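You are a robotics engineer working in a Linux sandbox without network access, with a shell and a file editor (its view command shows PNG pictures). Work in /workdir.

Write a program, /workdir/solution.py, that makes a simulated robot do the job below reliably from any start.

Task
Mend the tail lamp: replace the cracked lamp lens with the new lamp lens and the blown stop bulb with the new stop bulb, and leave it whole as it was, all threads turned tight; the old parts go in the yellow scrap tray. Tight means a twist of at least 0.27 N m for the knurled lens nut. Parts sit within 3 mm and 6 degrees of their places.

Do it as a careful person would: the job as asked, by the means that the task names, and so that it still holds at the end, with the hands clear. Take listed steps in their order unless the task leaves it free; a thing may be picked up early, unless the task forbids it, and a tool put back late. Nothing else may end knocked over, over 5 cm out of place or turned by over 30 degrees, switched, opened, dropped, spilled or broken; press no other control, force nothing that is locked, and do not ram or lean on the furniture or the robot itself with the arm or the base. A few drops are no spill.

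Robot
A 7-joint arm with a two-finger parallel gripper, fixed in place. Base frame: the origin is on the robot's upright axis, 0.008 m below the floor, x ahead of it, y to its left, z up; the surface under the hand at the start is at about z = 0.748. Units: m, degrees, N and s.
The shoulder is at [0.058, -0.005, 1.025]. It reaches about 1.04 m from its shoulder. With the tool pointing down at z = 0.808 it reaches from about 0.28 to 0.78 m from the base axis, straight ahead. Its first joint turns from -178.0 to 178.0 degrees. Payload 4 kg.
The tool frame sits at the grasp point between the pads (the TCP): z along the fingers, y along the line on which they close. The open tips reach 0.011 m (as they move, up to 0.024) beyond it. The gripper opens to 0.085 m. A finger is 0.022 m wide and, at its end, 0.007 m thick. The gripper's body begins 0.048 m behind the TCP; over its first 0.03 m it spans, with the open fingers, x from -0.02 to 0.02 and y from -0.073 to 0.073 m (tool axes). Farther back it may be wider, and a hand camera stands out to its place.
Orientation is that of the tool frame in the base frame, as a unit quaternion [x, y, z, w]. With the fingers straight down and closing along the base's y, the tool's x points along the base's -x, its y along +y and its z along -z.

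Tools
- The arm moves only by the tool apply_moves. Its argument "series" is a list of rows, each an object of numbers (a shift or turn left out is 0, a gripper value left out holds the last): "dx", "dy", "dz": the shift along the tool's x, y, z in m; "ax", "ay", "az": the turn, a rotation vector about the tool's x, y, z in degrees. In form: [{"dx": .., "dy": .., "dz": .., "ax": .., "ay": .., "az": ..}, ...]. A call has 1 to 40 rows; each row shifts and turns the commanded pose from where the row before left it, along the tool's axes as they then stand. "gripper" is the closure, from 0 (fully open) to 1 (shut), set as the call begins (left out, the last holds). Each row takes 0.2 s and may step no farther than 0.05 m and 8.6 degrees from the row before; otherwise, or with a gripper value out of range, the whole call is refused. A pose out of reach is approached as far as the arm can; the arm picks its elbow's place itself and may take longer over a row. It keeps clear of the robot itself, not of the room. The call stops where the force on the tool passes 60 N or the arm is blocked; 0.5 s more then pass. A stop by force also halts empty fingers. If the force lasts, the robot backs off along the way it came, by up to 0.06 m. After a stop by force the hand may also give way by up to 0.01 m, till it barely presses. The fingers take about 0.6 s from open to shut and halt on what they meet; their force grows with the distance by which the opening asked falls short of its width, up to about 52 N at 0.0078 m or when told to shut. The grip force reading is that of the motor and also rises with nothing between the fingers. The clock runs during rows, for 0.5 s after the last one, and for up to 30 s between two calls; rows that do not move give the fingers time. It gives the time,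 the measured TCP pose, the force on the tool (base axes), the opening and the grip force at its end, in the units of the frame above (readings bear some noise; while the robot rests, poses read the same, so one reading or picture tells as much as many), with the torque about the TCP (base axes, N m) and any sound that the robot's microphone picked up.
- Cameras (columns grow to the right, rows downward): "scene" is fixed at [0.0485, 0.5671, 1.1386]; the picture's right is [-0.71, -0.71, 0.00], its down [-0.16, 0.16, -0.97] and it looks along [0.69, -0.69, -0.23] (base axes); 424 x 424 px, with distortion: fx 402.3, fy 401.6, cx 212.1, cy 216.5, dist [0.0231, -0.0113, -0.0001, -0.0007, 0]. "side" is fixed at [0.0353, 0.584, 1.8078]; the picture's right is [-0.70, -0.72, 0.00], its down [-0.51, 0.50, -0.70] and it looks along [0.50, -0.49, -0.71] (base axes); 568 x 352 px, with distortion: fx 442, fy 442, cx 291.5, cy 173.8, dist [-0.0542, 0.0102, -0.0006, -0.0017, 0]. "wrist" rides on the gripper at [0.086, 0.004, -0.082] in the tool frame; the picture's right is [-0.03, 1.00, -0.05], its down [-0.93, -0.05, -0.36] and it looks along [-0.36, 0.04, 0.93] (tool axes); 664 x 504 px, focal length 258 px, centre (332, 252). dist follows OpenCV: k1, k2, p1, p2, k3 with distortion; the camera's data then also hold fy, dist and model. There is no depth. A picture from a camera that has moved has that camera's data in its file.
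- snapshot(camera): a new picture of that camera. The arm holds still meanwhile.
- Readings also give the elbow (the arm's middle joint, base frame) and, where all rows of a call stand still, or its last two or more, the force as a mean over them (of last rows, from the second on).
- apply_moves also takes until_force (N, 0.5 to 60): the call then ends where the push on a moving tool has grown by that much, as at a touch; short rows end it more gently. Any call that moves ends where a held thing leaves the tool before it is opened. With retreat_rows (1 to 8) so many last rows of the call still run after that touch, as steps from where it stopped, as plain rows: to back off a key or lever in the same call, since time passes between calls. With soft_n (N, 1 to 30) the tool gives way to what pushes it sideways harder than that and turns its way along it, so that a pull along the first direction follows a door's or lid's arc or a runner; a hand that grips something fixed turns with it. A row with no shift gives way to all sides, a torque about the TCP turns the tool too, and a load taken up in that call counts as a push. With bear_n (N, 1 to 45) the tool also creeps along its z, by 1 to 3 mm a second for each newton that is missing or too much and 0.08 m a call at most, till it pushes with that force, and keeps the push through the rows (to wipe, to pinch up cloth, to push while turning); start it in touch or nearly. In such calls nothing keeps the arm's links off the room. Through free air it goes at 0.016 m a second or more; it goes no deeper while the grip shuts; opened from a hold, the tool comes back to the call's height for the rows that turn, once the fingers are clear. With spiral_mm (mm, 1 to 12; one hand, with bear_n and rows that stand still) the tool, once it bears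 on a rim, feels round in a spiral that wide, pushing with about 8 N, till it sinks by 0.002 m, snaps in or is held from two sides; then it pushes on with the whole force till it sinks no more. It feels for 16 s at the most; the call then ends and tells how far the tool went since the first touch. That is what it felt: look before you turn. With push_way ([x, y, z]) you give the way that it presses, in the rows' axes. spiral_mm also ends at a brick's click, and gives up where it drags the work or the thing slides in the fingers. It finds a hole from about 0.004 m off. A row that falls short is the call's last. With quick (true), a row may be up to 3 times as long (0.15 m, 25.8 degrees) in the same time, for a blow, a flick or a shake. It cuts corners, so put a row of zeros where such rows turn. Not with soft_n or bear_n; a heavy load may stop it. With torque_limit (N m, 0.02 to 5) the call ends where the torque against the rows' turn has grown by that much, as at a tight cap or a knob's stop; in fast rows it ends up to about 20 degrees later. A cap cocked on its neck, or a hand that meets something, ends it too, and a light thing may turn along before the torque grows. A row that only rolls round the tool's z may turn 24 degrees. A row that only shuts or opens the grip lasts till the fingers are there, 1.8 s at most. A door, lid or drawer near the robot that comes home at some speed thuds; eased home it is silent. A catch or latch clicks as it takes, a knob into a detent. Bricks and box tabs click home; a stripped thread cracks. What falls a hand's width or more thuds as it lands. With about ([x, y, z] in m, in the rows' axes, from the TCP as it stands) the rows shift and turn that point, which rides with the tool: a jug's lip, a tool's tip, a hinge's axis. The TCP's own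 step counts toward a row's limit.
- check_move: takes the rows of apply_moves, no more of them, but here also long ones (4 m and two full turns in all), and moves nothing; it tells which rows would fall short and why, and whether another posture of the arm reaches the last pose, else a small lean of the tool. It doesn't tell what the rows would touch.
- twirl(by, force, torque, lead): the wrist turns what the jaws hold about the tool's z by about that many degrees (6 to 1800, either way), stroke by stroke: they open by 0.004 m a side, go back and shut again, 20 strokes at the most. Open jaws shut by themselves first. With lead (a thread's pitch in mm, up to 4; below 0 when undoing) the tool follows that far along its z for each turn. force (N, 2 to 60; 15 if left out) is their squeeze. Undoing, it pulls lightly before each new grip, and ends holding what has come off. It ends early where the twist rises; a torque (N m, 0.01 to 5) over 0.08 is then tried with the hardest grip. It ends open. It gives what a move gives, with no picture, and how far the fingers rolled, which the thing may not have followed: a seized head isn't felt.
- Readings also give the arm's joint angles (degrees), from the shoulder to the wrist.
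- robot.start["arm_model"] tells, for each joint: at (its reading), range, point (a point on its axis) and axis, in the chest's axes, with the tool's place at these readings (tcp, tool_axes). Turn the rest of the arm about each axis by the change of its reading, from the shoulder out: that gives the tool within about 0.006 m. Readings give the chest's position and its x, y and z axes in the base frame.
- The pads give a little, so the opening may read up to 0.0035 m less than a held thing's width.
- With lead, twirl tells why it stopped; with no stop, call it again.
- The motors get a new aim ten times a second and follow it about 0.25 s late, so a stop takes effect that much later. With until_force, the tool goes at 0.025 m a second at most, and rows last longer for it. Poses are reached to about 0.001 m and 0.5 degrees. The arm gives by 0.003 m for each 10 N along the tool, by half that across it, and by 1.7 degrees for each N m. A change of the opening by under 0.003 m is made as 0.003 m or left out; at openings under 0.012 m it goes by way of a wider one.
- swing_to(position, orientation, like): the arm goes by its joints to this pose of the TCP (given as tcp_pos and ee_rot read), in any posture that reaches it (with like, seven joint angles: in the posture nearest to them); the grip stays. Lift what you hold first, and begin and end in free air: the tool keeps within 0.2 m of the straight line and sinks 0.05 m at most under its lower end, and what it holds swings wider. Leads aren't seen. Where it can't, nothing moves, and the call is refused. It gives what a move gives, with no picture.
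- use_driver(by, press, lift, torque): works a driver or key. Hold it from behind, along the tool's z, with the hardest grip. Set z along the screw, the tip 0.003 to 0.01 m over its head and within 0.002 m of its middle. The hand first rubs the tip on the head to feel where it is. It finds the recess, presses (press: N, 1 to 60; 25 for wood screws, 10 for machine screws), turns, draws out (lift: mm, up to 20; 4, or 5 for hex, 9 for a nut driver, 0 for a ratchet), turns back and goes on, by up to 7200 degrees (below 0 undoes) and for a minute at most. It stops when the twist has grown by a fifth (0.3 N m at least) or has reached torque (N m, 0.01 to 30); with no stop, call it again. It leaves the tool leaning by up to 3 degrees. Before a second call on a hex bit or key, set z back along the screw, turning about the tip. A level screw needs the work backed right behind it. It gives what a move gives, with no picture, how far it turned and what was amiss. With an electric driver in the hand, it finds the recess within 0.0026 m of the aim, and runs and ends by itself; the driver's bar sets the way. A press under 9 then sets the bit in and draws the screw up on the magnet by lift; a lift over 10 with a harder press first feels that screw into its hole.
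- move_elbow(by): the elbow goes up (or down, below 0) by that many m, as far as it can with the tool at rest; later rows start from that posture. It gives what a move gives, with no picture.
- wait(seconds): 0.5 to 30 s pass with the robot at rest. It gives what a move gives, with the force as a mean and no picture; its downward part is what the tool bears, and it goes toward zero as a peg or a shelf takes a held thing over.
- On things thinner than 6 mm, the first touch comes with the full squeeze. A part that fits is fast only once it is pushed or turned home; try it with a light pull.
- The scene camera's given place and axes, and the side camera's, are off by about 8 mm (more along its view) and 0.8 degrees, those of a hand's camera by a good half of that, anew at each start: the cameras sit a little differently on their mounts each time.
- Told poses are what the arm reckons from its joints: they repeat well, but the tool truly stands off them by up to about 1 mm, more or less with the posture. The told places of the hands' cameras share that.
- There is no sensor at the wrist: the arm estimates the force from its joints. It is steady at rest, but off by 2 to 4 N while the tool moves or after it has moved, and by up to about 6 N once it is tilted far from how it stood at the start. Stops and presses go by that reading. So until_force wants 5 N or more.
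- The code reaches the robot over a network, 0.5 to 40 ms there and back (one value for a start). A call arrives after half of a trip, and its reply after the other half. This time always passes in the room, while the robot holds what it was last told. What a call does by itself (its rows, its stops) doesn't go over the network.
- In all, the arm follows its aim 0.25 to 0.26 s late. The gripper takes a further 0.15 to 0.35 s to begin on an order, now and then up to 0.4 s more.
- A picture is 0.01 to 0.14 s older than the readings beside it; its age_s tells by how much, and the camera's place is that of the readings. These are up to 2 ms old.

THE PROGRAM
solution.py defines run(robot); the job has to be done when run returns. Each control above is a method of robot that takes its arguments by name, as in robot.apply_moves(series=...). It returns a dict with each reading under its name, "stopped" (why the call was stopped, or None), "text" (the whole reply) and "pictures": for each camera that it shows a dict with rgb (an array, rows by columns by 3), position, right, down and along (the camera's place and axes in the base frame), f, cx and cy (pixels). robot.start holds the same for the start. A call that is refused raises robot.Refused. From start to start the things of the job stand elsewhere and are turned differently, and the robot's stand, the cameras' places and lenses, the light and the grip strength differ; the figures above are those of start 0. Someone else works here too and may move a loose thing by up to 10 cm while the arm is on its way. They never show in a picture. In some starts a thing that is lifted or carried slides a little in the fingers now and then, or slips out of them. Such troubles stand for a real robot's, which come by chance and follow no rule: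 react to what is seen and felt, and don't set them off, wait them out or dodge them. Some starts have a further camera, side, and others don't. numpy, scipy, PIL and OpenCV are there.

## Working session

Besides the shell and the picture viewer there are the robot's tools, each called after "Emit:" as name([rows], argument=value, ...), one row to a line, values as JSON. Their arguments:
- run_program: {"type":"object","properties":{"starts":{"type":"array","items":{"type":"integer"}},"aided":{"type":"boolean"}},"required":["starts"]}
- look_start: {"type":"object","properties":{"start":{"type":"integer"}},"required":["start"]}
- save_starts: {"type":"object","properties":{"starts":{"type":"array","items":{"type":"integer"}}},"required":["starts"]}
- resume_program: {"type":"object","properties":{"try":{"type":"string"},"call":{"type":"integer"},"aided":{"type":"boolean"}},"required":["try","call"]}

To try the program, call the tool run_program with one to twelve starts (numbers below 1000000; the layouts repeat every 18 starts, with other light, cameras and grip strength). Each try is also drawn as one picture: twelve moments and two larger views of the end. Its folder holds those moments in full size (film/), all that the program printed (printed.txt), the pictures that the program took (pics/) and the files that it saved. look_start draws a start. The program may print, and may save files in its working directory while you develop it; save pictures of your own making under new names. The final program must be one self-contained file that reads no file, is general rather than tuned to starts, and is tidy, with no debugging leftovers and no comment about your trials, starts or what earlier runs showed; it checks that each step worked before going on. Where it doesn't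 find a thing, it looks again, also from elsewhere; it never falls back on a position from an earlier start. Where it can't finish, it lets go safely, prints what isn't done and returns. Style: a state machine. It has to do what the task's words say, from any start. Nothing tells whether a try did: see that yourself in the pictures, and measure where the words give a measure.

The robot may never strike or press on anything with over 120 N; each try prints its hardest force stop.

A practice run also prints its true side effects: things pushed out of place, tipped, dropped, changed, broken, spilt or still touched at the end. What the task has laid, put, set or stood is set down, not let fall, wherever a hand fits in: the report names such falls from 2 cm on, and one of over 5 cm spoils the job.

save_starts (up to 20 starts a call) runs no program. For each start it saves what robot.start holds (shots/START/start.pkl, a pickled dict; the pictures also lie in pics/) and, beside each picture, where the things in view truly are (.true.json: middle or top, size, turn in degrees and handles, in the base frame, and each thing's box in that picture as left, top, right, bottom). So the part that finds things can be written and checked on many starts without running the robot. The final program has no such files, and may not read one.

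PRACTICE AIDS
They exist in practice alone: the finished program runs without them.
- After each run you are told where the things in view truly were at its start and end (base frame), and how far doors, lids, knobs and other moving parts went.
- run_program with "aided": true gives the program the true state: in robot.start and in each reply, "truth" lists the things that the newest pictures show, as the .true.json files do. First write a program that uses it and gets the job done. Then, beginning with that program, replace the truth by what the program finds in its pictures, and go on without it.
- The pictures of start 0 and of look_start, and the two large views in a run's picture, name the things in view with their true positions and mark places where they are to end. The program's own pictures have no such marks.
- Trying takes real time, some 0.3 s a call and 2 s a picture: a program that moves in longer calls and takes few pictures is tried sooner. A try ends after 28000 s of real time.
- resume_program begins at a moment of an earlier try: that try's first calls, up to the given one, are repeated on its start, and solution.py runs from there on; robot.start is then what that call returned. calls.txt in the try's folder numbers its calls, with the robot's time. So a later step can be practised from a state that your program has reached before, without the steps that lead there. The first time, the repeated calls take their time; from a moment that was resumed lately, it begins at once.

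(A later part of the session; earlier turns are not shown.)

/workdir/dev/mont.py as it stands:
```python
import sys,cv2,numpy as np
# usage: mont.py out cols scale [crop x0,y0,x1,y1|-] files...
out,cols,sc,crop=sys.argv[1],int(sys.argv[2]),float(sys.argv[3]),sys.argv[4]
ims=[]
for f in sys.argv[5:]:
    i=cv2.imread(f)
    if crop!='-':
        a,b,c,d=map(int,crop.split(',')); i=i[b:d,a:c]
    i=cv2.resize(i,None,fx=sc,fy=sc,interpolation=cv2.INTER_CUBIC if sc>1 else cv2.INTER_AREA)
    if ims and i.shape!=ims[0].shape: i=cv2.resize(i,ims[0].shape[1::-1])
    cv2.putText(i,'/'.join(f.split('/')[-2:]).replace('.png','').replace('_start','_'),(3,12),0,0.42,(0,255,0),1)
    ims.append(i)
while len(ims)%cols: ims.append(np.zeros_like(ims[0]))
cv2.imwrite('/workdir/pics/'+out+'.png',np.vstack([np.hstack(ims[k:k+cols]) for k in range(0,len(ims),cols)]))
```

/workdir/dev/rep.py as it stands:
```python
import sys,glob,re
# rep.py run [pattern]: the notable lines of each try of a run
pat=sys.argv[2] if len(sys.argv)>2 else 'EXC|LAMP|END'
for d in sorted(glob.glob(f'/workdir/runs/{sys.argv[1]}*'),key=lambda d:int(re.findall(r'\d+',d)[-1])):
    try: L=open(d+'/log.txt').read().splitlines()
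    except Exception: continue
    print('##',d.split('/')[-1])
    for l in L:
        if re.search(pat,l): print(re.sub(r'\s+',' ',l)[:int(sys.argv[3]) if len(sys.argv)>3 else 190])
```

```bash
cd /workdir; python dev/rep.py 019 'EXC (?!turn_nut|regrip)|LAMP|heard' 150; grep -n "STATE tighten" runs/019_start43/log.txt | head -1; awk '/STATE tighten/{f=1} f' runs/019_start43/log.txt | sed -n 36,58p | cut -c1-200 | sed 's/<[a-z_<>]*//'
```

```text
## 019_start38
 36.8 #25 LAMP [ 0.3 -0. -0.9] 0.96 0.7425 [-3.5 -0.7 7.4] [0.57 0.24 0.66]
 213.8 #115 rise<pull_old_bulb 18 [536.1 478.9 852.1] F [0.6, -0.5, -0.5] Tz -0.02 w 0.0228 97.5 q [-20, 78, 87] heard: pop
 296.5 #170 rest<feel_in<insert_bulb 3 {'bear_n': 8} [528.8 485.4 813. ] F [7.0, 1.9, -1.0] Tz -0.26 w 0.022 36.2 q [-18, 85, 59] stopped in row 3: it
 525.9 #321 EXC tighten_nut Setback('the nut does not come tight')
 594.7 #389 EXC tighten_nut Setback('the nut does not come tight')
## 019_start39
 34.9 #26 LAMP [-1. 0. -0.5] 0.969 0.73 [ 1.3 -1.4 2.5] [-0.17 0.22 -0.32]
 205.8 #117 rise<pull_old_bulb 18 [ 685.3 -118.5 838.6] F [-0.8, 1.2, 0.8] Tz 0.18 w 0.0229 55.0 q [-26, 70, 75] heard: pop
 272.3 #166 press_bulb<<module> 1 [ 686.9 -118.2 804.3] F [-9.8, 3.0, 31.7] Tz 0.02 w 0.0229 55.7 q [4, 64, 89] heard: snap
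 346.5 #221 travel<offer<start_nut 17 [ 529.6 -140.2 872.1] F [0.2, 0.4, -0.5] Tz 0.0 w 0.0166 0.2 q [-4, 53, 1] stopped in row 1: the held thing left
 346.5 #221 EXC offer Dropped('it slipped out of the fingers')
 346.5 #221 EXC start_nut Dropped('it slipped out of the fingers')
## 019_start40
 30.6 #19 LAMP [-0.6 -0.5 0.5] 0.996 0.7495 [-1.9 -3.9 0.2] [ 0.27 -0.45 0.25]
 236.6 #123 rise<pull_old_bulb 18 [715.4 -38.3 860.7] F [1.5, -0.3, 0.0] Tz -0.09 w 0.0235 81.7 q [-18, 75, 98] heard: pop
 344.3 #202 press_bulb<<module> 1 [715.7 -38.8 824.8] F [-11.2, 0.8, 30.5] Tz -0.02 w 0.0227 81.6 q [7, 71, 109] heard: snap
 575.2 #343 EXC tighten_nut Setback('the nut does not come tight')
 643.9 #416 EXC tighten_nut Setback('the nut does not come tight')
## 019_start41
 38.8 #24 LAMP [-0.5 1.4 -1. ] 1.007 0.74 [ 0.9 0.4 10.9] [ 0.33 0.02 -0.08]
 211.9 #120 rise<pull_old_bulb 18 [599.6 335. 851.7] F [0.1, 0.0, -0.8] Tz -0.02 w 0.0236 72.4 q [-23, 70, 86] heard: pop
 322.7 #206 press_bulb<<module> 1 [600.9 334.8 816.6] F [-10.3, -6.1, 32.5] Tz 0.14 w 0.0232 72.6 q [-18, 66, 87] heard: snap
 419.1 #242 EXC seat_lens Setback('the lens does not go down on its gasket')
 586.7 #350 EXC tighten_nut Setback('the nut does not come tight')
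 648.8 #417 EXC tighten_nut Setback('the nut does not come tight')
## 019_start42
 36.9 #26 LAMP [0.3 0.6 0.3] 1.014 0.7356 [-1.4 0.8 -0.8] [ 0.13 -0.03 0.19]
 225.6 #125 rise<pull_old_bulb 18 [653. 254.4 848.4] F [0.8, 1.7, -0.6] Tz 0.01 w 0.0239 63.0 q [-19, 72, 96] heard: pop
 328.5 #205 press_bulb<<module> 1 [653.6 253.9 812.3] F [-13.6, -5.9, 37.3] Tz -0.01 w 0.0232 63.1 q [4, 66, 107] heard: snap
 535.3 #338 EXC tighten_nut Setback('the nut does not come tight')
 600.5 #406 EXC tighten_nut Setback('the nut does not come tight')
## 019_start43
 38.1 #27 LAMP [-0.3 0.2 -0.2] 1.02 0.7356 [-2.7 0.5 -6.4] [-0.04 -0.65 1.19]
 229.9 #128 rise<pull_old_bulb 18 [ 647.2 -210.9 848. ] F [-2.5, 0.7, 0.1] Tz 0.08 w 0.0239 59.0 q [-19, 68, 93] heard: pop
 353.0 #222 press_bulb<<module> 1 [ 646. -211. 811.8] F [-17.3, 5.6, 33.3] Tz 0.13 w 0.0231 58.3 q [-2, 61, 101] heard: snap
 413.9 #268 EXC fetch_nut Setback('the lens nut is no longer where it was')
 585.7 #372 EXC tighten_nut Setback('the nut does not come tight')
 648.7 #439 EXC tighten_nut Setback('the nut does not come tight')
382: 461.0 #305 STATE tighten_nut cpu 21
 548.9 #340   settle 1  [ 642.2 -245.3  849. ] F [-1.7, 0.6, 2.8] Tz -0.08 w 0.0359 0.0 q [-56, 80, 105] 
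 550.2 #341   rest 1 {'gripper': 1.0} [ 641.8 -245.4  849.2] F [-3.3, -0.1, 3.0] Tz -0.03 w 0.0239 58.5 q [-56, 80, 105] 
 553.9 #342   roll 13 {'torque_limit': 0.45} [ 641.8 -245.8  848.3] F [-0.5, 2.2, 3.4] Tz -0.38 w 0.0239 59.2 q [36, 73, -61] stopped in row 12: the torque grew by the amount aske
 555.0 #343   rest 1 {'gripper': 0.576} [ 641.8 -245.8  848.2] F [-1.5, 2.4, 3.3] Tz 0.03 w 0.0359 0.1 q [36, 73, -60] 
 558.6 #344   roll 9  [ 642.  -246.   847.9] F [-1.6, 0.6, 0.6] Tz 0.08 w 0.0359 0.0 q [-57, 80, 105] 
 559.3 #345   settle 1  [ 642.  -246.   848.8] F [0.1, 0.4, 0.0] Tz 0.02 w 0.0359 0.1 q [-57, 79, 105] 
 560.4 #346   rest 1 {'gripper': 1.0} [ 641.7 -245.7  849.1] F [-0.1, 1.4, 0.1] Tz -0.02 w 0.0237 58.9 q [-57, 80, 105] 
 561.2 #347   roll 13 {'torque_limit': 0.45} [ 641.8 -245.9  849. ] F [-1.4, -0.4, 2.3] Tz -0.04 w 0.0239 58.7 q [-55, 79, 102] stopped in row 2: the torque grew by the amount ask
 562.4 #348   rest 1 {'gripper': 0.576} [ 641.8 -246.   849. ] F [-1.4, -0.6, 2.3] Tz 0.03 w 0.0359 0.0 q [-55, 79, 102] 
 563.1 #349   roll 1  [ 641.9 -246.   849.2] F [-0.9, -0.1, 2.5] Tz 0.08 w 0.0359 0.1 q [-56, 79, 105] 
 564.4 #350   rest 1 {'gripper': 1.0} [ 641.8 -246.   849.2] F [-1.4, -0.4, 2.6] Tz 0.09 w 0.0239 58.6 q [-55, 79, 105] 
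 565.2 #351   roll 13 {'torque_limit': 0.45} [ 641.6 -245.2  849.1] F [-1.9, 3.3, 3.8] Tz -0.04 w 0.0239 58.9 q [-52, 78, 102] stopped in row 2: the torque grew by the amount aske
 566.4 #352   rest 1 {'gripper': 0.576} [ 642.1 -246.1  848.9] F [-1.8, 2.5, 2.5] Tz -0.08 w 0.0359 0.1 q [-52, 78, 102] 
 567.1 #353   roll 1  [ 642.5 -246.   849.4] F [-0.9, 1.3, 1.5] Tz -0.02 w 0.0359 0.1 q [-53, 78, 106] 
 568.2 #354   rest 1 {'gripper': 1.0} [ 642.  -246.2  849.4] F [-0.6, 0.0, 1.8] Tz 0.02 w 0.0239 58.6 q [-53, 78, 106] 
 569.1 #355   roll 13 {'torque_limit': 0.45} [ 641.8 -245.2  849.2] F [-1.9, -0.1, 1.4] Tz 0.09 w 0.0239 58.9 q [-51, 78, 102] stopped in row 2: the torque grew by the amount aske
 570.0 #356   rest 1 {'gripper': 0.576} [ 641.8 -245.3  849.1] F [-2.1, -1.3, 1.1] Tz 0.05 w 0.0359 0.1 q [-51, 78, 103] 
 570.7 #357   roll 1  [ 641.8 -245.3  849.5] F [-1.0, 0.2, 0.0] Tz 0.01 w 0.0359 0.0 q [-52, 78, 107] 
 572.0 #358   rest 1 {'gripper': 1.0} [ 641.8 -245.3  849.4] F [-1.3, 0.1, 1.5] Tz -0.09 w 0.0239 58.8 q [-51, 78, 107] 
 572.9 #359   roll 13 {'torque_limit': 0.45} [ 641.8 -245.1  849.3] F [-0.8, 1.7, 3.4] Tz 0.03 w 0.0239 58.8 q [-49, 77, 103] stopped in row 2: the torque grew by the amount asked
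 574.0 #360   rest 1 {'gripper': 0.576} [ 641.8 -245.1  849.3] F [-0.3, 0.9, 3.3] Tz 0.1 w 0.0359 0.1 q [-49, 77, 103] 
 574.7 #361   roll 1  [ 641.9 -245.   849.6] F [-1.1, 1.6, 2.6] Tz 0.06 w 0.0359 0.1 q [-50, 77, 108] 
 576.0 #362   rest 1 {'gripper': 1.0} [ 641.7 -245.1  849.6] F [-2.1, 1.4, 1.9] Tz 0.08 w 0.0239 59.3 q [-50, 77, 108] 
```

```bash
cd /workdir && ls runs | tr '\n' ' '; f=$(grep -l "roll 4" runs/0*/printed.txt | tail -1); echo $f; cut -c1-170 $f | head -50; awk '/STATE tighten/{f=1} f' runs/019_start41/log.txt | grep -A1 torque_limit | sed -n 16,36p | cut -c1-330 | sed 's/<[a-z_<>]*//'
```

```text
003_start0 004_start0 005_start0 006_start0 007_start0 008_start0 009_start0 010_start0 011_start0 012_start0 013_start0 014_start21 014_start9 015_start0 015_start1 015_start10 015_start11 015_start12 015_start13 015_start2 015_start4 015_start5 015_start6 015_start7 015_start8 016_start14 016_start15 016_start16 016_start17 016_start18 016_start23 017_start0 017_start6 018_start0 018_start6 019_start38 019_start39 019_start40 019_start41 019_start42 019_start43 runs/013_start0/printed.txt
roll -8 t 506.3 p [0.7127, -0.0042, 0.856] err [0.3 0.1 0. ] [ 0.11 -0.17  0.14] F [-2.3, 0.3, 1.0] T [-0.32, -0.03, -0.29] w 0.0232 52.1 q [-0.7, 56.8, 0.0, 49.8, -0.3, 
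roll -8 t 507.0 p [0.7129, -0.0042, 0.856] err [0.5 0.1 0. ] [-0.06 -0.13  0.3 ] F [-1.8, -2.1, 1.3] T [-0.32, -0.27, -0.09] w 0.0232 51.8 q [-1.2, 56.9, -1.7, 49.7, 1.3,
roll -8 t 507.7 p [0.7132, -0.0041, 0.8559] err [ 0.8  0.2 -0.1] [-0.06  0.04  0.34] F [-1.2, -1.4, -0.3] T [-0.36, -0.16, 0.01] w 0.0232 51.7 q [-1.8, 57.1, -3.4, 49.3, 
roll -8 t 508.4 p [0.7133, -0.0041, 0.8559] err [ 0.9  0.2 -0.1] [-0.16 -0.19  0.61] F [-1.0, -1.7, 0.5] T [-0.18, -0.17, -0.01] w 0.0232 51.7 q [-2.4, 57.1, -5.2, 49.4, 
[0.713, -0.003, 0.84] 76.0 0
roll 4 t 509.1 p [0.7133, -0.0041, 0.8559] err [ 0.9  0.2 -0.1] [ 0.09 -0.12  1.04] F [-1.0, -2.7, -0.1] T [-0.22, -0.18, 0.05] w 0.0232 52.1 q [-2.2, 57.2, -4.5, 49.3, 3
roll 4 t 509.9 p [0.7132, -0.0041, 0.8559] err [ 0.8  0.2 -0.1] [ 0.02 -0.04  0.99] F [-1.5, -1.9, 0.7] T [-0.24, -0.16, 0.06] w 0.0232 51.9 q [-1.9, 57.1, -3.7, 49.4, 3.
roll 4 t 510.6 p [0.7131, -0.0039, 0.8559] err [ 0.7  0.4 -0.1] [-0.06 -0.13  0.94] F [-2.5, -2.7, 0.7] T [-0.14, -0.28, 0.12] w 0.0227 52.0 q [-1.6, 57.0, -2.9, 49.5, 2.
roll 4 t 511.3 p [0.713, -0.0037, 0.8559] err [ 0.6  0.6 -0.1] [-0.04  0.03  1.03] F [-1.4, -2.3, 1.3] T [-0.17, -0.11, 0.2] w 0.0227 51.8 q [-1.3, 57.1, -2.2, 49.3, 1.7,
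roll 4 t 512.0 p [0.7127, -0.0035, 0.8557] err [ 0.3  0.8 -0.3] [ 0.02 -0.23  1.2 ] F [-0.7, -1.8, 1.9] T [-0.18, -0.1, 0.24] w 0.0227 51.9 q [-1.1, 56.8, -1.5, 49.9, 1.0
[0.713, -0.003, 0.84] 61.0 0
roll 4 t 512.7 p [0.7128, -0.0034, 0.8557] err [ 0.4  0.9 -0.3] [ 0.21 -0.11  0.87] F [-3.5, -2.0, 0.7] T [-0.18, -0.3, 0.38] w 0.0227 51.6 q [-0.9, 57.0, -0.7, 49.5, 0.2
roll 4 t 514.2 p [0.7127, -0.0032, 0.8557] err [ 0.3  1.1 -0.3] [ 0.21 -0.12  0.99] F [-0.5, -0.1, 1.5] T [-0.06, -0.36, 0.35] w 0.0227 51.6 q [-0.6, 56.8, 0.0, 49.7, -0.
roll 4 t 515.6 p [0.7127, -0.0031, 0.8558] err [ 0.3  1.2 -0.2] [ 0.22 -0.14  1.02] F [-1.1, -0.5, -0.1] T [0.13, -0.13, 0.4] w 0.0227 51.8 q [-0.3, 56.7, 0.8, 49.9, -1.1
roll 4 t 516.4 p [0.7127, -0.0031, 0.8558] err [ 0.3  1.2 -0.2] [ 0.22 -0.16  1.42] F [-0.6, -0.6, -1.1] T [-0.01, -0.27, 0.53] w 0.0232 51.6 q [0.0, 56.7, 1.5, 49.9, -1.
roll 4 t 517.1 p [0.7127, -0.003, 0.8558] err [ 0.3  1.3 -0.2] [ 0.08 -0.12  1.63] F [-0.4, 0.1, -2.1] T [-0.07, -0.3, 0.52] w 0.0232 51.5 q [0.3, 56.7, 2.3, 49.9, -2.3, 
[0.713, -0.003, 0.84] 46.0 0
roll 4 t 517.8 p [0.7127, -0.003, 0.8557] err [ 0.3  1.3 -0.3] [ 0.08 -0.13  1.22] F [-0.3, 0.9, -2.0] T [-0.08, 0.0, 0.4] w 0.0232 51.9 q [0.6, 56.7, 3.2, 50.0, -3.1, 73
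roll 4 t 518.5 p [0.7126, -0.003, 0.8557] err [ 0.2  1.3 -0.3] [ 0.08 -0.14  0.96] F [-1.5, 0.8, -1.0] T [-0.13, -0.09, 0.34] w 0.0237 52.2 q [1.0, 56.7, 4.0, 50.0, -3.8,
roll 4 t 519.2 p [0.7129, -0.0029, 0.8559] err [ 0.5  1.4 -0.1] [ 0.09 -0.15  1.22] F [-1.3, 0.5, -1.2] T [-0.01, -0.28, 0.28] w 0.0237 51.5 q [1.3, 56.7, 4.7, 50.0, -4.4
roll 4 t 519.9 p [0.7127, -0.0029, 0.8559] err [ 0.3  1.4 -0.1] [-0.05 -0.09  0.68] F [-2.0, 0.2, -2.5] T [-0.06, -0.28, 0.24] w 0.0232 51.4 q [1.6, 56.7, 5.6, 50.0, -5.1
roll 4 t 520.6 p [0.7129, -0.0028, 0.8559] err [ 0.5  1.5 -0.1] [-0.05 -0.1   0.59] F [-1.9, 0.3, -1.5] T [-0.07, -0.33, 0.08] w 0.0232 51.6 q [2.0, 56.7, 6.5, 50.0, -5.8
[0.713, -0.003, 0.84] 46.0 0
roll 4 t 521.4 p [0.7126, -0.0029, 0.856] err [0.2 1.4 0. ] [-0.07  0.    1.  ] F [-1.1, 1.0, -1.8] T [-0.25, -0.11, 0.3] w 0.0227 51.7 q [2.2, 56.9, 7.1, 49.6, -6.4, 74.
roll 4 t 522.1 p [0.7127, -0.0028, 0.856] err [0.3 1.5 0. ] [ 0.08 -0.09  1.3 ] F [-1.7, -0.6, -1.5] T [-0.03, -0.25, 0.49] w 0.0232 51.9 q [2.4, 56.7, 7.8, 50.1, -7.1, 7
roll 4 t 522.8 p [0.7129, -0.0027, 0.856] err [0.5 1.6 0. ] [-0.01 -0.23  1.19] F [-0.2, 1.8, -1.2] T [-0.24, 0.02, 0.46] w 0.0232 51.4 q [2.7, 56.7, 8.6, 50.1, -7.7, 73.
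roll 4 t 523.5 p [0.7129, -0.0026, 0.8559] err [ 0.5  1.7 -0.1] [-0.02 -0.13  1.23] F [-1.6, -0.3, -1.1] T [0.14, -0.1, 0.3] w 0.0237 51.8 q [3.0, 56.7, 9.4, 50.1, -8.4, 
roll 4 t 524.2 p [0.7129, -0.0026, 0.8559] err [ 0.5  1.7 -0.1] [-0.02 -0.14  1.05] F [-0.2, 0.5, -2.2] T [-0.13, 0.08, 0.31] w 0.0237 51.8 q [3.4, 56.8, 10.3, 50.0, -9.1
[0.713, -0.003, 0.84] 46.0 0
roll 4 t 525.0 p [0.7129, -0.0026, 0.8559] err [ 0.5  1.7 -0.1] [-0.14 -0.04  0.79] F [-0.5, 0.5, -1.9] T [-0.21, 0.09, 0.25] w 0.0237 51.6 q [3.7, 56.9, 11.1, 49.9, -9.8
roll 4 t 525.7 p [0.7128, -0.0026, 0.8559] err [ 0.4  1.7 -0.1] [-0.02  0.08  0.76] F [-1.0, -0.2, -2.5] T [-0.09, 0.02, 0.2] w 0.0232 51.8 q [4.0, 57.0, 11.9, 49.8, -10.
roll 4 t 526.4 p [0.713, -0.0026, 0.8559] err [ 0.6  1.7 -0.1] [ 0.11 -0.16  0.86] F [-0.6, 0.5, -1.4] T [-0.28, -0.13, 0.22] w 0.0227 51.6 q [4.2, 56.8, 12.6, 50.2, -11.
roll 4 t 527.1 p [0.713, -0.0025, 0.856] err [0.6 1.8 0. ] [-0.   -0.17  0.96] F [-0.8, 0.5, -1.1] T [-0.26, -0.11, 0.25] w 0.0227 51.0 q [4.5, 56.9, 13.3, 50.1, -11.8, 7
roll 4 t 527.8 p [0.713, -0.0025, 0.8561] err [0.6 1.8 0.1] [ 0.01 -0.06  1.64] F [-0.4, 0.6, -1.0] T [-0.22, -0.1, 0.44] w 0.0232 52.1 q [4.7, 57.0, 14.0, 50.0, -12.3, 7
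[0.713, -0.003, 0.84] 45.0 0
roll 4 t 528.5 p [0.713, -0.0025, 0.856] err [0.6 1.8 0. ] [0.03 0.04 1.4 ] F [-1.5, -0.7, -1.1] T [-0.1, -0.06, 0.3] w 0.0232 51.9 q [5.0, 57.1, 14.8, 49.9, -13.0, 74.6,
[0.713, -0.003, 0.84] 45.0 0
roll -2 t 529.3 p [0.713, -0.0025, 0.856] err [0.6 1.8 0. ] [-0.11 -0.06  0.09] F [-1.1, 1.5, -1.8] T [-0.33, -0.09, -0.15] w 0.0232 51.9 q [4.9, 57.1, 14.6, 49.8, -12.9,
roll -2 t 530.0 p [0.7131, -0.0026, 0.8559] err [ 0.7  1.7 -0.1] [ 0.12 -0.06  0.49] F [-0.9, 0.5, -1.6] T [-0.07, -0.2, -0.07] w 0.0232 51.8 q [4.7, 57.0, 14.1, 50.0, -1
roll -2 t 530.7 p [0.7132, -0.0025, 0.856] err [0.8 1.8 0. ] [0.01 0.06 0.22] F [-1.4, -0.1, -2.3] T [-0.04, -0.2, -0.01] w 0.0232 52.6 q [4.6, 57.1, 13.7, 49.8, -12.1, 7
roll -2 t 531.4 p [0.7131, -0.0026, 0.8561] err [0.7 1.7 0.1] [ 0.11 -0.17  0.16] F [-1.0, 0.2, -1.5] T [-0.09, -0.14, -0.01] w 0.0227 51.8 q [4.4, 56.8, 13.3, 50.2, -11.
roll -2 t 532.1 p [0.7132, -0.0025, 0.8561] err [0.8 1.8 0.1] [-0.01 -0.05 -0.12] F [-0.3, 0.3, -1.2] T [-0.14, -0.02, -0.14] w 0.0227 51.8 q [4.3, 56.9, 12.9, 50.0, -11.
roll -2 t 532.9 p [0.7133, -0.0025, 0.8561] err [0.9 1.8 0.1] [-0.01 -0.04 -0.17] F [-1.8, 0.6, -0.3] T [-0.07, -0.1, -0.29] w 0.0227 51.9 q [4.2, 57.0, 12.6, 49.8, -11.1
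roll -2 t 533.6 p [0.7134, -0.0027, 0.8562] err [1.  1.6 0.2] [-0.13 -0.04 -0.33] F [-1.2, 0.8, 0.7] T [-0.05, -0.06, -0.24] w 0.0232 51.9 q [4.1, 57.0, 12.2, 49.6, -10.7
roll -2 t 534.4 p [0.7134, -0.0027, 0.8563] err [1.  1.6 0.3] [ 0.1  -0.14 -0.04] F [2.2, 2.4, 0.9] T [-0.24, -0.12, -0.39] w 0.0232 52.0 q [3.7, 56.9, 11.6, 49.8, -10.4,
[0.713, -0.003, 0.84] 47.0 0
 540.2 #310   roll 13 {'torque_limit': 0.45} [621.6 307.3 850.9] F [2.6, -0.6, -1.1] Tz 0.07 w 0.0239 73.3 q [58, 82, -105] 
 541.4 #311   rest 1 {'gripper': 0.576} [620.5 307.8 851. ] F [0.9, 0.7, -0.8] Tz 0.02 w 0.0364 0.1 q [58, 82, -105] 
--
 550.2 #315   roll 13 {'torque_limit': 0.45} [621.6 307.4 852.4] F [2.0, 0.2, -0.1] Tz -0.61 w 0.0236 72.6 q [20, 72, 0] stopped in row 8: the torque grew by the amount asked; the commanded pose is now the measured one
 551.4 #316   rest 1 {'gripper': 0.576} [621.5 307.4 852.4] F [0.4, 0.3, -0.6] Tz 0.02 w 0.0364 0.1 q [20, 72, 1] 
--
 556.0 #319   roll 13 {'torque_limit': 0.45} [621.9 307.2 852.1] F [-0.2, 1.2, 0.3] Tz -0.72 w 0.0232 71.9 q [-54, 80, 98] stopped in row 2: the torque grew by the amount asked; the commanded pose is now the measured one
 557.3 #320   rest 1 {'gripper': 0.576} [621.9 307.2 852. ] F [-0.3, 0.7, 0.2] Tz 0.0 w 0.0364 0.1 q [-54, 80, 100] 
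--
 560.3 #323   roll 13 {'torque_limit': 0.45} [621.5 307.5 852. ] F [-0.5, 0.1, -0.9] Tz -0.92 w 0.0232 72.3 q [-49, 78, 100] stopped in row 2: the torque grew by the amount asked; the commanded pose is now the measured one
 561.4 #324   rest 1 {'gripper': 0.576} [621.4 307.6 852.1] F [1.6, 0.0, -0.9] Tz 0.02 w 0.0364 0.2 q [-49, 78, 101] 
--
 564.0 #327   roll 13 {'torque_limit': 0.45} [621.4 307.7 852.4] F [0.3, 0.7, -1.8] Tz -0.72 w 0.0232 72.9 q [-50, 78, 106] stopped in row 2: the torque grew by the amount asked; the commanded pose is now the measured one
 565.3 #328   rest 1 {'gripper': 0.576} [621.4 307.7 852.4] F [0.0, -1.0, -1.5] Tz 0.04 w 0.0364 0.0 q [-50, 78, 107] 
--
 568.2 #331   roll 13 {'torque_limit': 0.45} [621.2 307.8 852.2] F [-1.0, 1.2, -2.7] Tz -0.59 w 0.0232 72.8 q [-48, 78, 106] stopped in row 2: the torque grew by the amount asked; the commanded pose is now the measured one
 569.7 #332   rest 1 {'gripper': 0.576} [621.2 307.8 852.2] F [0.3, 0.3, -2.5] Tz 0.06 w 0.0364 0.1 q [-48, 78, 107] 
--
 572.3 #335   roll 13 {'torque_limit': 0.45} [621.  307.9 852.1] F [-1.4, -0.8, -0.6] Tz -0.34 w 0.0232 72.6 q [-48, 78, 107] stopped in row 2: the torque grew by the amount asked; the commanded pose is now the measured one
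 573.4 #336   rest 1 {'gripper': 0.576} [621.  307.9 852.1] F [0.0, 0.2, -0.7] Tz 0.0 w 0.0364 0.0 q [-49, 78, 108] 
--
```

```bash
cd /workdir && show(){ awk -v a=$2 -v b=$3 '{n=substr($2,2)+0} n>=a&&n<=b' runs/$1/log.txt | sed 's/<[a-z_<>]*//; s/  */ /g' | cut -c1-${4:-200}; }; declare -f show > dev/sh.sh; echo 39; show 019_start39 216 222 260; echo 41; show 019_start41 224 256 330; echo 38; show 019_start38 160 172 420
```

```text
39
 341.8 #216 settle 1 [ 527.1 -140.3 757.4] F [-1.3, 0.2, 0.3] Tz 0.1 w 0.0381 0.0 q [-3, 36, -1] 
 343.2 #217 rest 1 {'gripper': 0.801} [ 527.3 -140.3 757.6] F [-1.4, -0.2, 0.9] Tz 0.05 w 0.0233 33.2 q [-3, 36, -2] 
 344.7 #218 rise 5 [ 527. -140.2 797.7] F [0.5, -1.5, 0.5] Tz 0.04 w 0.0233 32.7 q [-3, 42, -1] 
 344.7 #219 LOOK 30 pick [-8.3 9.1 9.4]
 344.7 #219 FIT check_hold moved [-0.4 0.4 -1.1] [ 0. 0.1 -0. ] sup 0.81
 344.7 #219 HOLD lens nut before err [-0.2 0.6 -1.7] tilt 0.0/0 sup -1.00 sc -1.00 after err [-0.6 0.3 -0.7] tilt 0.1/0 sup -1.00 sc -1.00 [ 0.2 -0.3 28.3]
 344.7 #219 STATE start_nut cpu 12
 346.0 #220 travel 3 [ 527.4 -140.5 872.1] F [-0.7, 0.4, 0.9] Tz -0.04 w 0.0233 0.1 q [-4, 53, -1] 
 346.5 #221 travel 17 [ 529.6 -140.2 872.1] F [0.2, 0.4, -0.5] Tz 0.0 w 0.0166 0.2 q [-4, 53, 1] stopped in row 1: the held thing left the tool; the commanded pose is now the measured one heard: thud
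 346.5 #221 EXC offer Dropped('it slipped out of the fingers')
 346.5 #221 EXC start_nut Dropped('it slipped out of the fingers')
 346.5 #222 LOOK 31 [-8.2 9.2 9.3]
41
 343.8 #224 settle 1 [417. 590.5 844.1] F [-1.6, -0.2, -0.8] Tz 0.02 w 0.068 0.2 q [0, 80, -76] 
 346.7 #225 close_on 12 {'until_force': 8} [417.4 590.7 786.6] F [-1.1, -0.2, 0.2] Tz 0.13 w 0.068 0.0 q [0, 74, -76] 
 347.8 #226 rest 1 {'gripper': 0.456} [417.4 590.6 786.7] F [-1.1, -0.4, 0.2] Tz 0.12 w 0.0524 42.5 q [0, 74, -76] 
 349.3 #227 rise 5 [417.3 591.2 826.9] F [-0.3, 0.1, -2.0] Tz 0.09 w 0.0524 43.1 q [0, 78, -76] 
 349.3 #228 LOOK 30 pick [ 8. -6.9 17.9]
 349.3 #228 FIT check_hold moved [-0.4 -0.6 0.1] [ 0.4 0. -0. ] sup 0.78
 349.3 #228 HOLD new lens before err [-1.2 -0.9 1.1] tilt 0.0/0 sup -1.00 sc -1.00 after err [-1.3 -0.2 1. ] tilt 0.4/0 sup -1.00 sc -1.00 [-0.2 0.5 46.6]
 349.3 #228 STATE seat_lens cpu 15
 350.7 #229 travel 4 [417.4 590.7 904.6] F [0.1, 0.0, -2.0] Tz -0.01 w 0.0524 42.3 q [0, 90, -76] 
 355.1 #230 travel 19 [621.2 307.2 905. ] F [-0.3, -0.8, -1.8] Tz -0.03 w 0.052 42.7 q [-30, 79, 88] 
 356.6 #231 raise_elbow 0 {'by': 0.15} [620.9 307.4 905. ] F [-0.2, -0.1, -1.3] Tz 0.02 w 0.052 42.7 q [-10, 76, 96] 
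 357.3 #232 travel 1 [621.1 307. 892.1] F [-0.8, -0.3, -0.7] Tz 0.08 w 0.052 42.4 q [-10, 74, 96] 
 357.3 #233 LOOK 31 offer [ 7.9 -7.9 17.8]
 357.3 #233 FIT check_hold moved [ 0.1 0.2 -1.6] [-0.3 0.7 0.2] sup 0.43
 357.3 #233 HOLD new lens before err [ 1.1 1. -4.2] tilt 0.4/1 sup -1.00 sc -1.00 after err [ 1.1 1.2 -2.6] tilt 0.4/1 sup -1.00 sc -1.00 [-0. 0.4 48.2]
 357.3 #233 FIT offer moved [ 1.3 -0.1 0.3] [0. 0. 0.] sup 0.78
 358.1 #234 settle 1 [619.4 306.6 885.7] F [-1.1, -0.5, -0.6] Tz 0.03 w 0.052 42.2 q [-10, 73, 95] 
 358.8 #235 settle 1 [619.9 307. 885.2] F [-1.1, -0.5, -0.5] Tz -0.04 w 0.052 43.2 q [-10, 73, 95] 
 364.1 #236 feel_in 24 {'until_force': 6} [620.3 306.5 825.2] F [0.1, -0.5, -1.1] Tz 0.13 w 0.052 42.7 q [-9, 65, 95] stopped in row 24: the force on the tool changed by as much as was asked; the commanded pose now lies on the row's line, as far along as the tool got
 381.2 #237 rest 3 {'bear_n': 8} [621.6 307.4 824.7] F [-2.6, -0.1, 7.3] Tz -0.21 w 0.052 43.0 q [-10, 66, 95] 
 382.3 #238 feel_in 4 {'until_force': 6} [621.2 307. 824.7] F [-2.2, 0.1, -0.8] Tz -0.03 w 0.052 42.8 q [-10, 66, 95] stopped in row 3: the force on the tool changed by as much as was asked; the commanded pose now lies on the row's line, as far along as the tool got
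 399.4 #239 rest 3 {'bear_n': 8} [620.7 306.8 824.8] F [8.9, 0.8, 5.2] Tz 0.73 w 0.052 43.5 q [-11, 64, 93] 
 400.7 #240 feel_in 4 {'until_force': 6} [620.8 306.7 824.8] F [-1.0, 0.4, -0.9] Tz 0.1 w 0.052 42.3 q [-11, 64, 93] stopped in row 4: the force on the tool changed by as much as was asked; the commanded pose now lies on the row's line, as far along as the tool got
 417.8 #241 rest 3 {'bear_n': 8} [620.9 306.8 824.6] F [-3.8, 1.4, 6.9] Tz -1.27 w 0.052 43.0 q [-13, 64, 94] 
 419.1 #242 rise 4 [620.6 306. 878.6] F [-1.2, 0.5, -0.9] Tz 0.07 w 0.052 42.6 q [-14, 71, 96] 
 419.1 #242 EXC seat_lens Setback('the lens does not go down on its gasket')
 419.1 #242 STATE seat_lens cpu 15
 420.0 #243 travel 2 [621.3 305.5 908.1] F [-0.3, 1.2, -1.1] Tz -0.05 w 0.052 43.1 q [-14, 75, 97] 
 420.7 #244 travel 1 [619.3 307.3 905.6] F [-0.7, 1.1, -1.4] Tz -0.07 w 0.052 42.6 q [-14, 76, 94] 
 421.4 #245 travel 1 [620.7 306.5 893.2] F [0.0, 0.4, -1.1] Tz -0.09 w 0.052 42.7 q [-14, 74, 94] 
 421.4 #246 LOOK 32 offer [ 7.8 -7.8 18. ]
 421.4 #246 FIT check_hold moved [-0.6 -0.8 -3.3] [ 0.3 -0.1 -0.1] sup 0.77
 421.4 #246 HOLD new lens before err [ 1.2 2.1 -2.6] tilt 0.3/1 sup -1.00 sc -1.00 after err [0.9 1.1 0.7] tilt 0.6/1 sup -1.00 sc -1.00 [-0.2 -0.6 51.5]
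 421.4 #246 FIT offer moved [-0. -0.1 0.2] [0. 0. 0.] sup 0.78
 422.3 #247 settle 1 [621. 307.9 889.6] F [-0.4, 0.2, -1.4] Tz 0.07 w 0.052 42.6 q [-14, 74, 94] 
 423.0 #248 settle 1 [620.9 307.2 888.5] F [-0.2, -0.3, -1.5] Tz 0.07 w 0.052 42.8 q [-14, 74, 94] 
 428.2 #249 feel_in 24 {'until_force': 6} [621.6 307.3 826.9] F [-0.7, 1.8, -0.9] Tz 0.0 w 0.052 42.9 q [-13, 66, 93] stopped in row 24: the force on the tool changed by as much as was asked; the commanded pose now lies on the row's line, as far along as the tool got
 429.4 #250 rest 1 {'gripper': 0.247} [621.7 307.2 827.9] F [-0.4, 2.1, -0.2] Tz -0.02 w 0.0641 0.1 q [-13, 66, 93] 
 430.5 #251 rise 3 [621.8 307.4 867.6] F [-1.0, 1.2, 0.4] Tz -0.01 w 0.0641 0.1 q [-14, 71, 93] 
 430.5 #251 STATE fetch_nut cpu 15
 431.2 #252 travel 1 [622. 307.9 883.9] F [-0.1, 0.5, 0.2] Tz 0.01 w 0.0641 0.1 q [-14, 73, 94] 
 432.6 #253 travel 4 [484.9 246.8 886.6] F [-0.8, 0.2, -0.8] Tz 0.07 w 0.0641 0.0 q [-2, 64, 57] 
 432.6 #254 LOOK 33 look_at [ 7.9 -7.8 17.9]
 435.4 #255 travel 11 [474.7 219.4 887. ] F [-0.2, 1.2, -0.6] Tz 0.03 w 0.0641 0.1 q [11, 54, 6] 
 435.4 #256 LOOK 34 look_at [ 7.6 -7.2 18. ]
38
 279.5 #160 rest 1 {'gripper': 0.799} [293.1 411.7 767.1] F [2.6, -1.4, 2.5] Tz -0.14 w 0.022 37.5 q [17, 58, -140] 
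 281.1 #161 rise 5 [293.4 411.3 805.4] F [2.9, -1.5, 0.5] Tz -0.02 w 0.022 37.3 q [16, 62, -138] 
 281.1 #162 LOOK 24 pick [-8.5 -0.3 11. ]
 281.1 #162 FIT check_hold moved [-0.1 0.4 0.4] [ 0.6 -3.3 -0.1] sup 0.60
 281.1 #162 HOLD new bulb before err [-1.9 -0.4 1.7] tilt 80.9/81 sup -1.00 sc -1.00 after err [-1.7 -0.8 1.2] tilt 83.6/81 sup -1.00 sc -1.00 [-4.6 -0.3 17.4]
 281.1 #162 STATE insert_bulb cpu 13
 282.6 #163 travel 4 [293.3 410.4 899.4] F [2.4, -0.9, -0.6] Tz -0.16 w 0.022 37.9 q [17, 70, -131] 
 287.4 #164 travel 21 [527.7 488.8 898.5] F [0.7, -0.3, 0.3] Tz -0.12 w 0.022 34.6 q [-16, 98, 69] 
 288.6 #165 travel 3 [527.7 489.1 840.3] F [2.3, -0.2, 0.6] Tz -0.26 w 0.022 34.6 q [-19, 93, 64] 
 288.6 #166 LOOK 25 offer [-8.7 0.2 11.1]
 288.6 #166 FIT check_hold moved [-0.5 -0.5 -0.1] [-1.1 2.3 -2. ] sup 0.23
 288.6 #166 HOLD new bulb before err [-0. -0.2 7.1] tilt 0.2/4 sup -1.00 sc -1.00 after err [-0. -0.9 7.1] tilt 2.7/4 sup -1.00 sc -1.00 [-4.7 -0.7 17.5]
 288.6 #166 FIT offer moved [ 0.3 -0.5 0.4] [0. 0. 0.] sup 0.54
 289.5 #167 settle 1 [526.3 489. 831.5] F [1.8, -0.2, 0.1] Tz -0.27 w 0.022 34.7 q [-19, 88, 60] 
 290.3 #168 settle 1 [526.9 488.3 831.5] F [2.7, -0.9, -1.3] Tz -0.32 w 0.022 34.5 q [-19, 86, 59] 
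 292.1 #169 feel_in 7 {'until_force': 6} [526.4 489.1 822.8] F [2.0, -1.4, 0.6] Tz -0.14 w 0.022 34.8 q [-18, 86, 59] stopped in row 6: the force on the tool changed by as much as was asked; the commanded pose now lies on the row's line, as far along as the tool got
 296.5 #170 rest 3 {'bear_n': 8} [528.8 485.4 813. ] F [7.0, 1.9, -1.0] Tz -0.26 w 0.022 36.2 q [-18, 85, 59] stopped in row 3: it sank and bears again, or is held from two sides; the commanded pose is now the measured one heard: snap
 298.5 #171 rest 1 {'gripper': 0.6} [529. 485.5 812.9] F [1.2, -0.9, -1.1] Tz -0.13 w 0.0344 0.4 q [-18, 86, 60] 
 299.6 #172 rise 3 [527.5 485.2 854. ] F [1.3, -0.7, 0.2] Tz -0.12 w 0.0344 0.6 q [-18, 88, 60] 
 299.6 #172 STATE press_bulb cpu 13
```

```bash
cd /workdir && ls runs/019_start39/x_*.png | tail -4 | xargs python dev/mont.py m1 2 1 -
```

```text
(no output)
```

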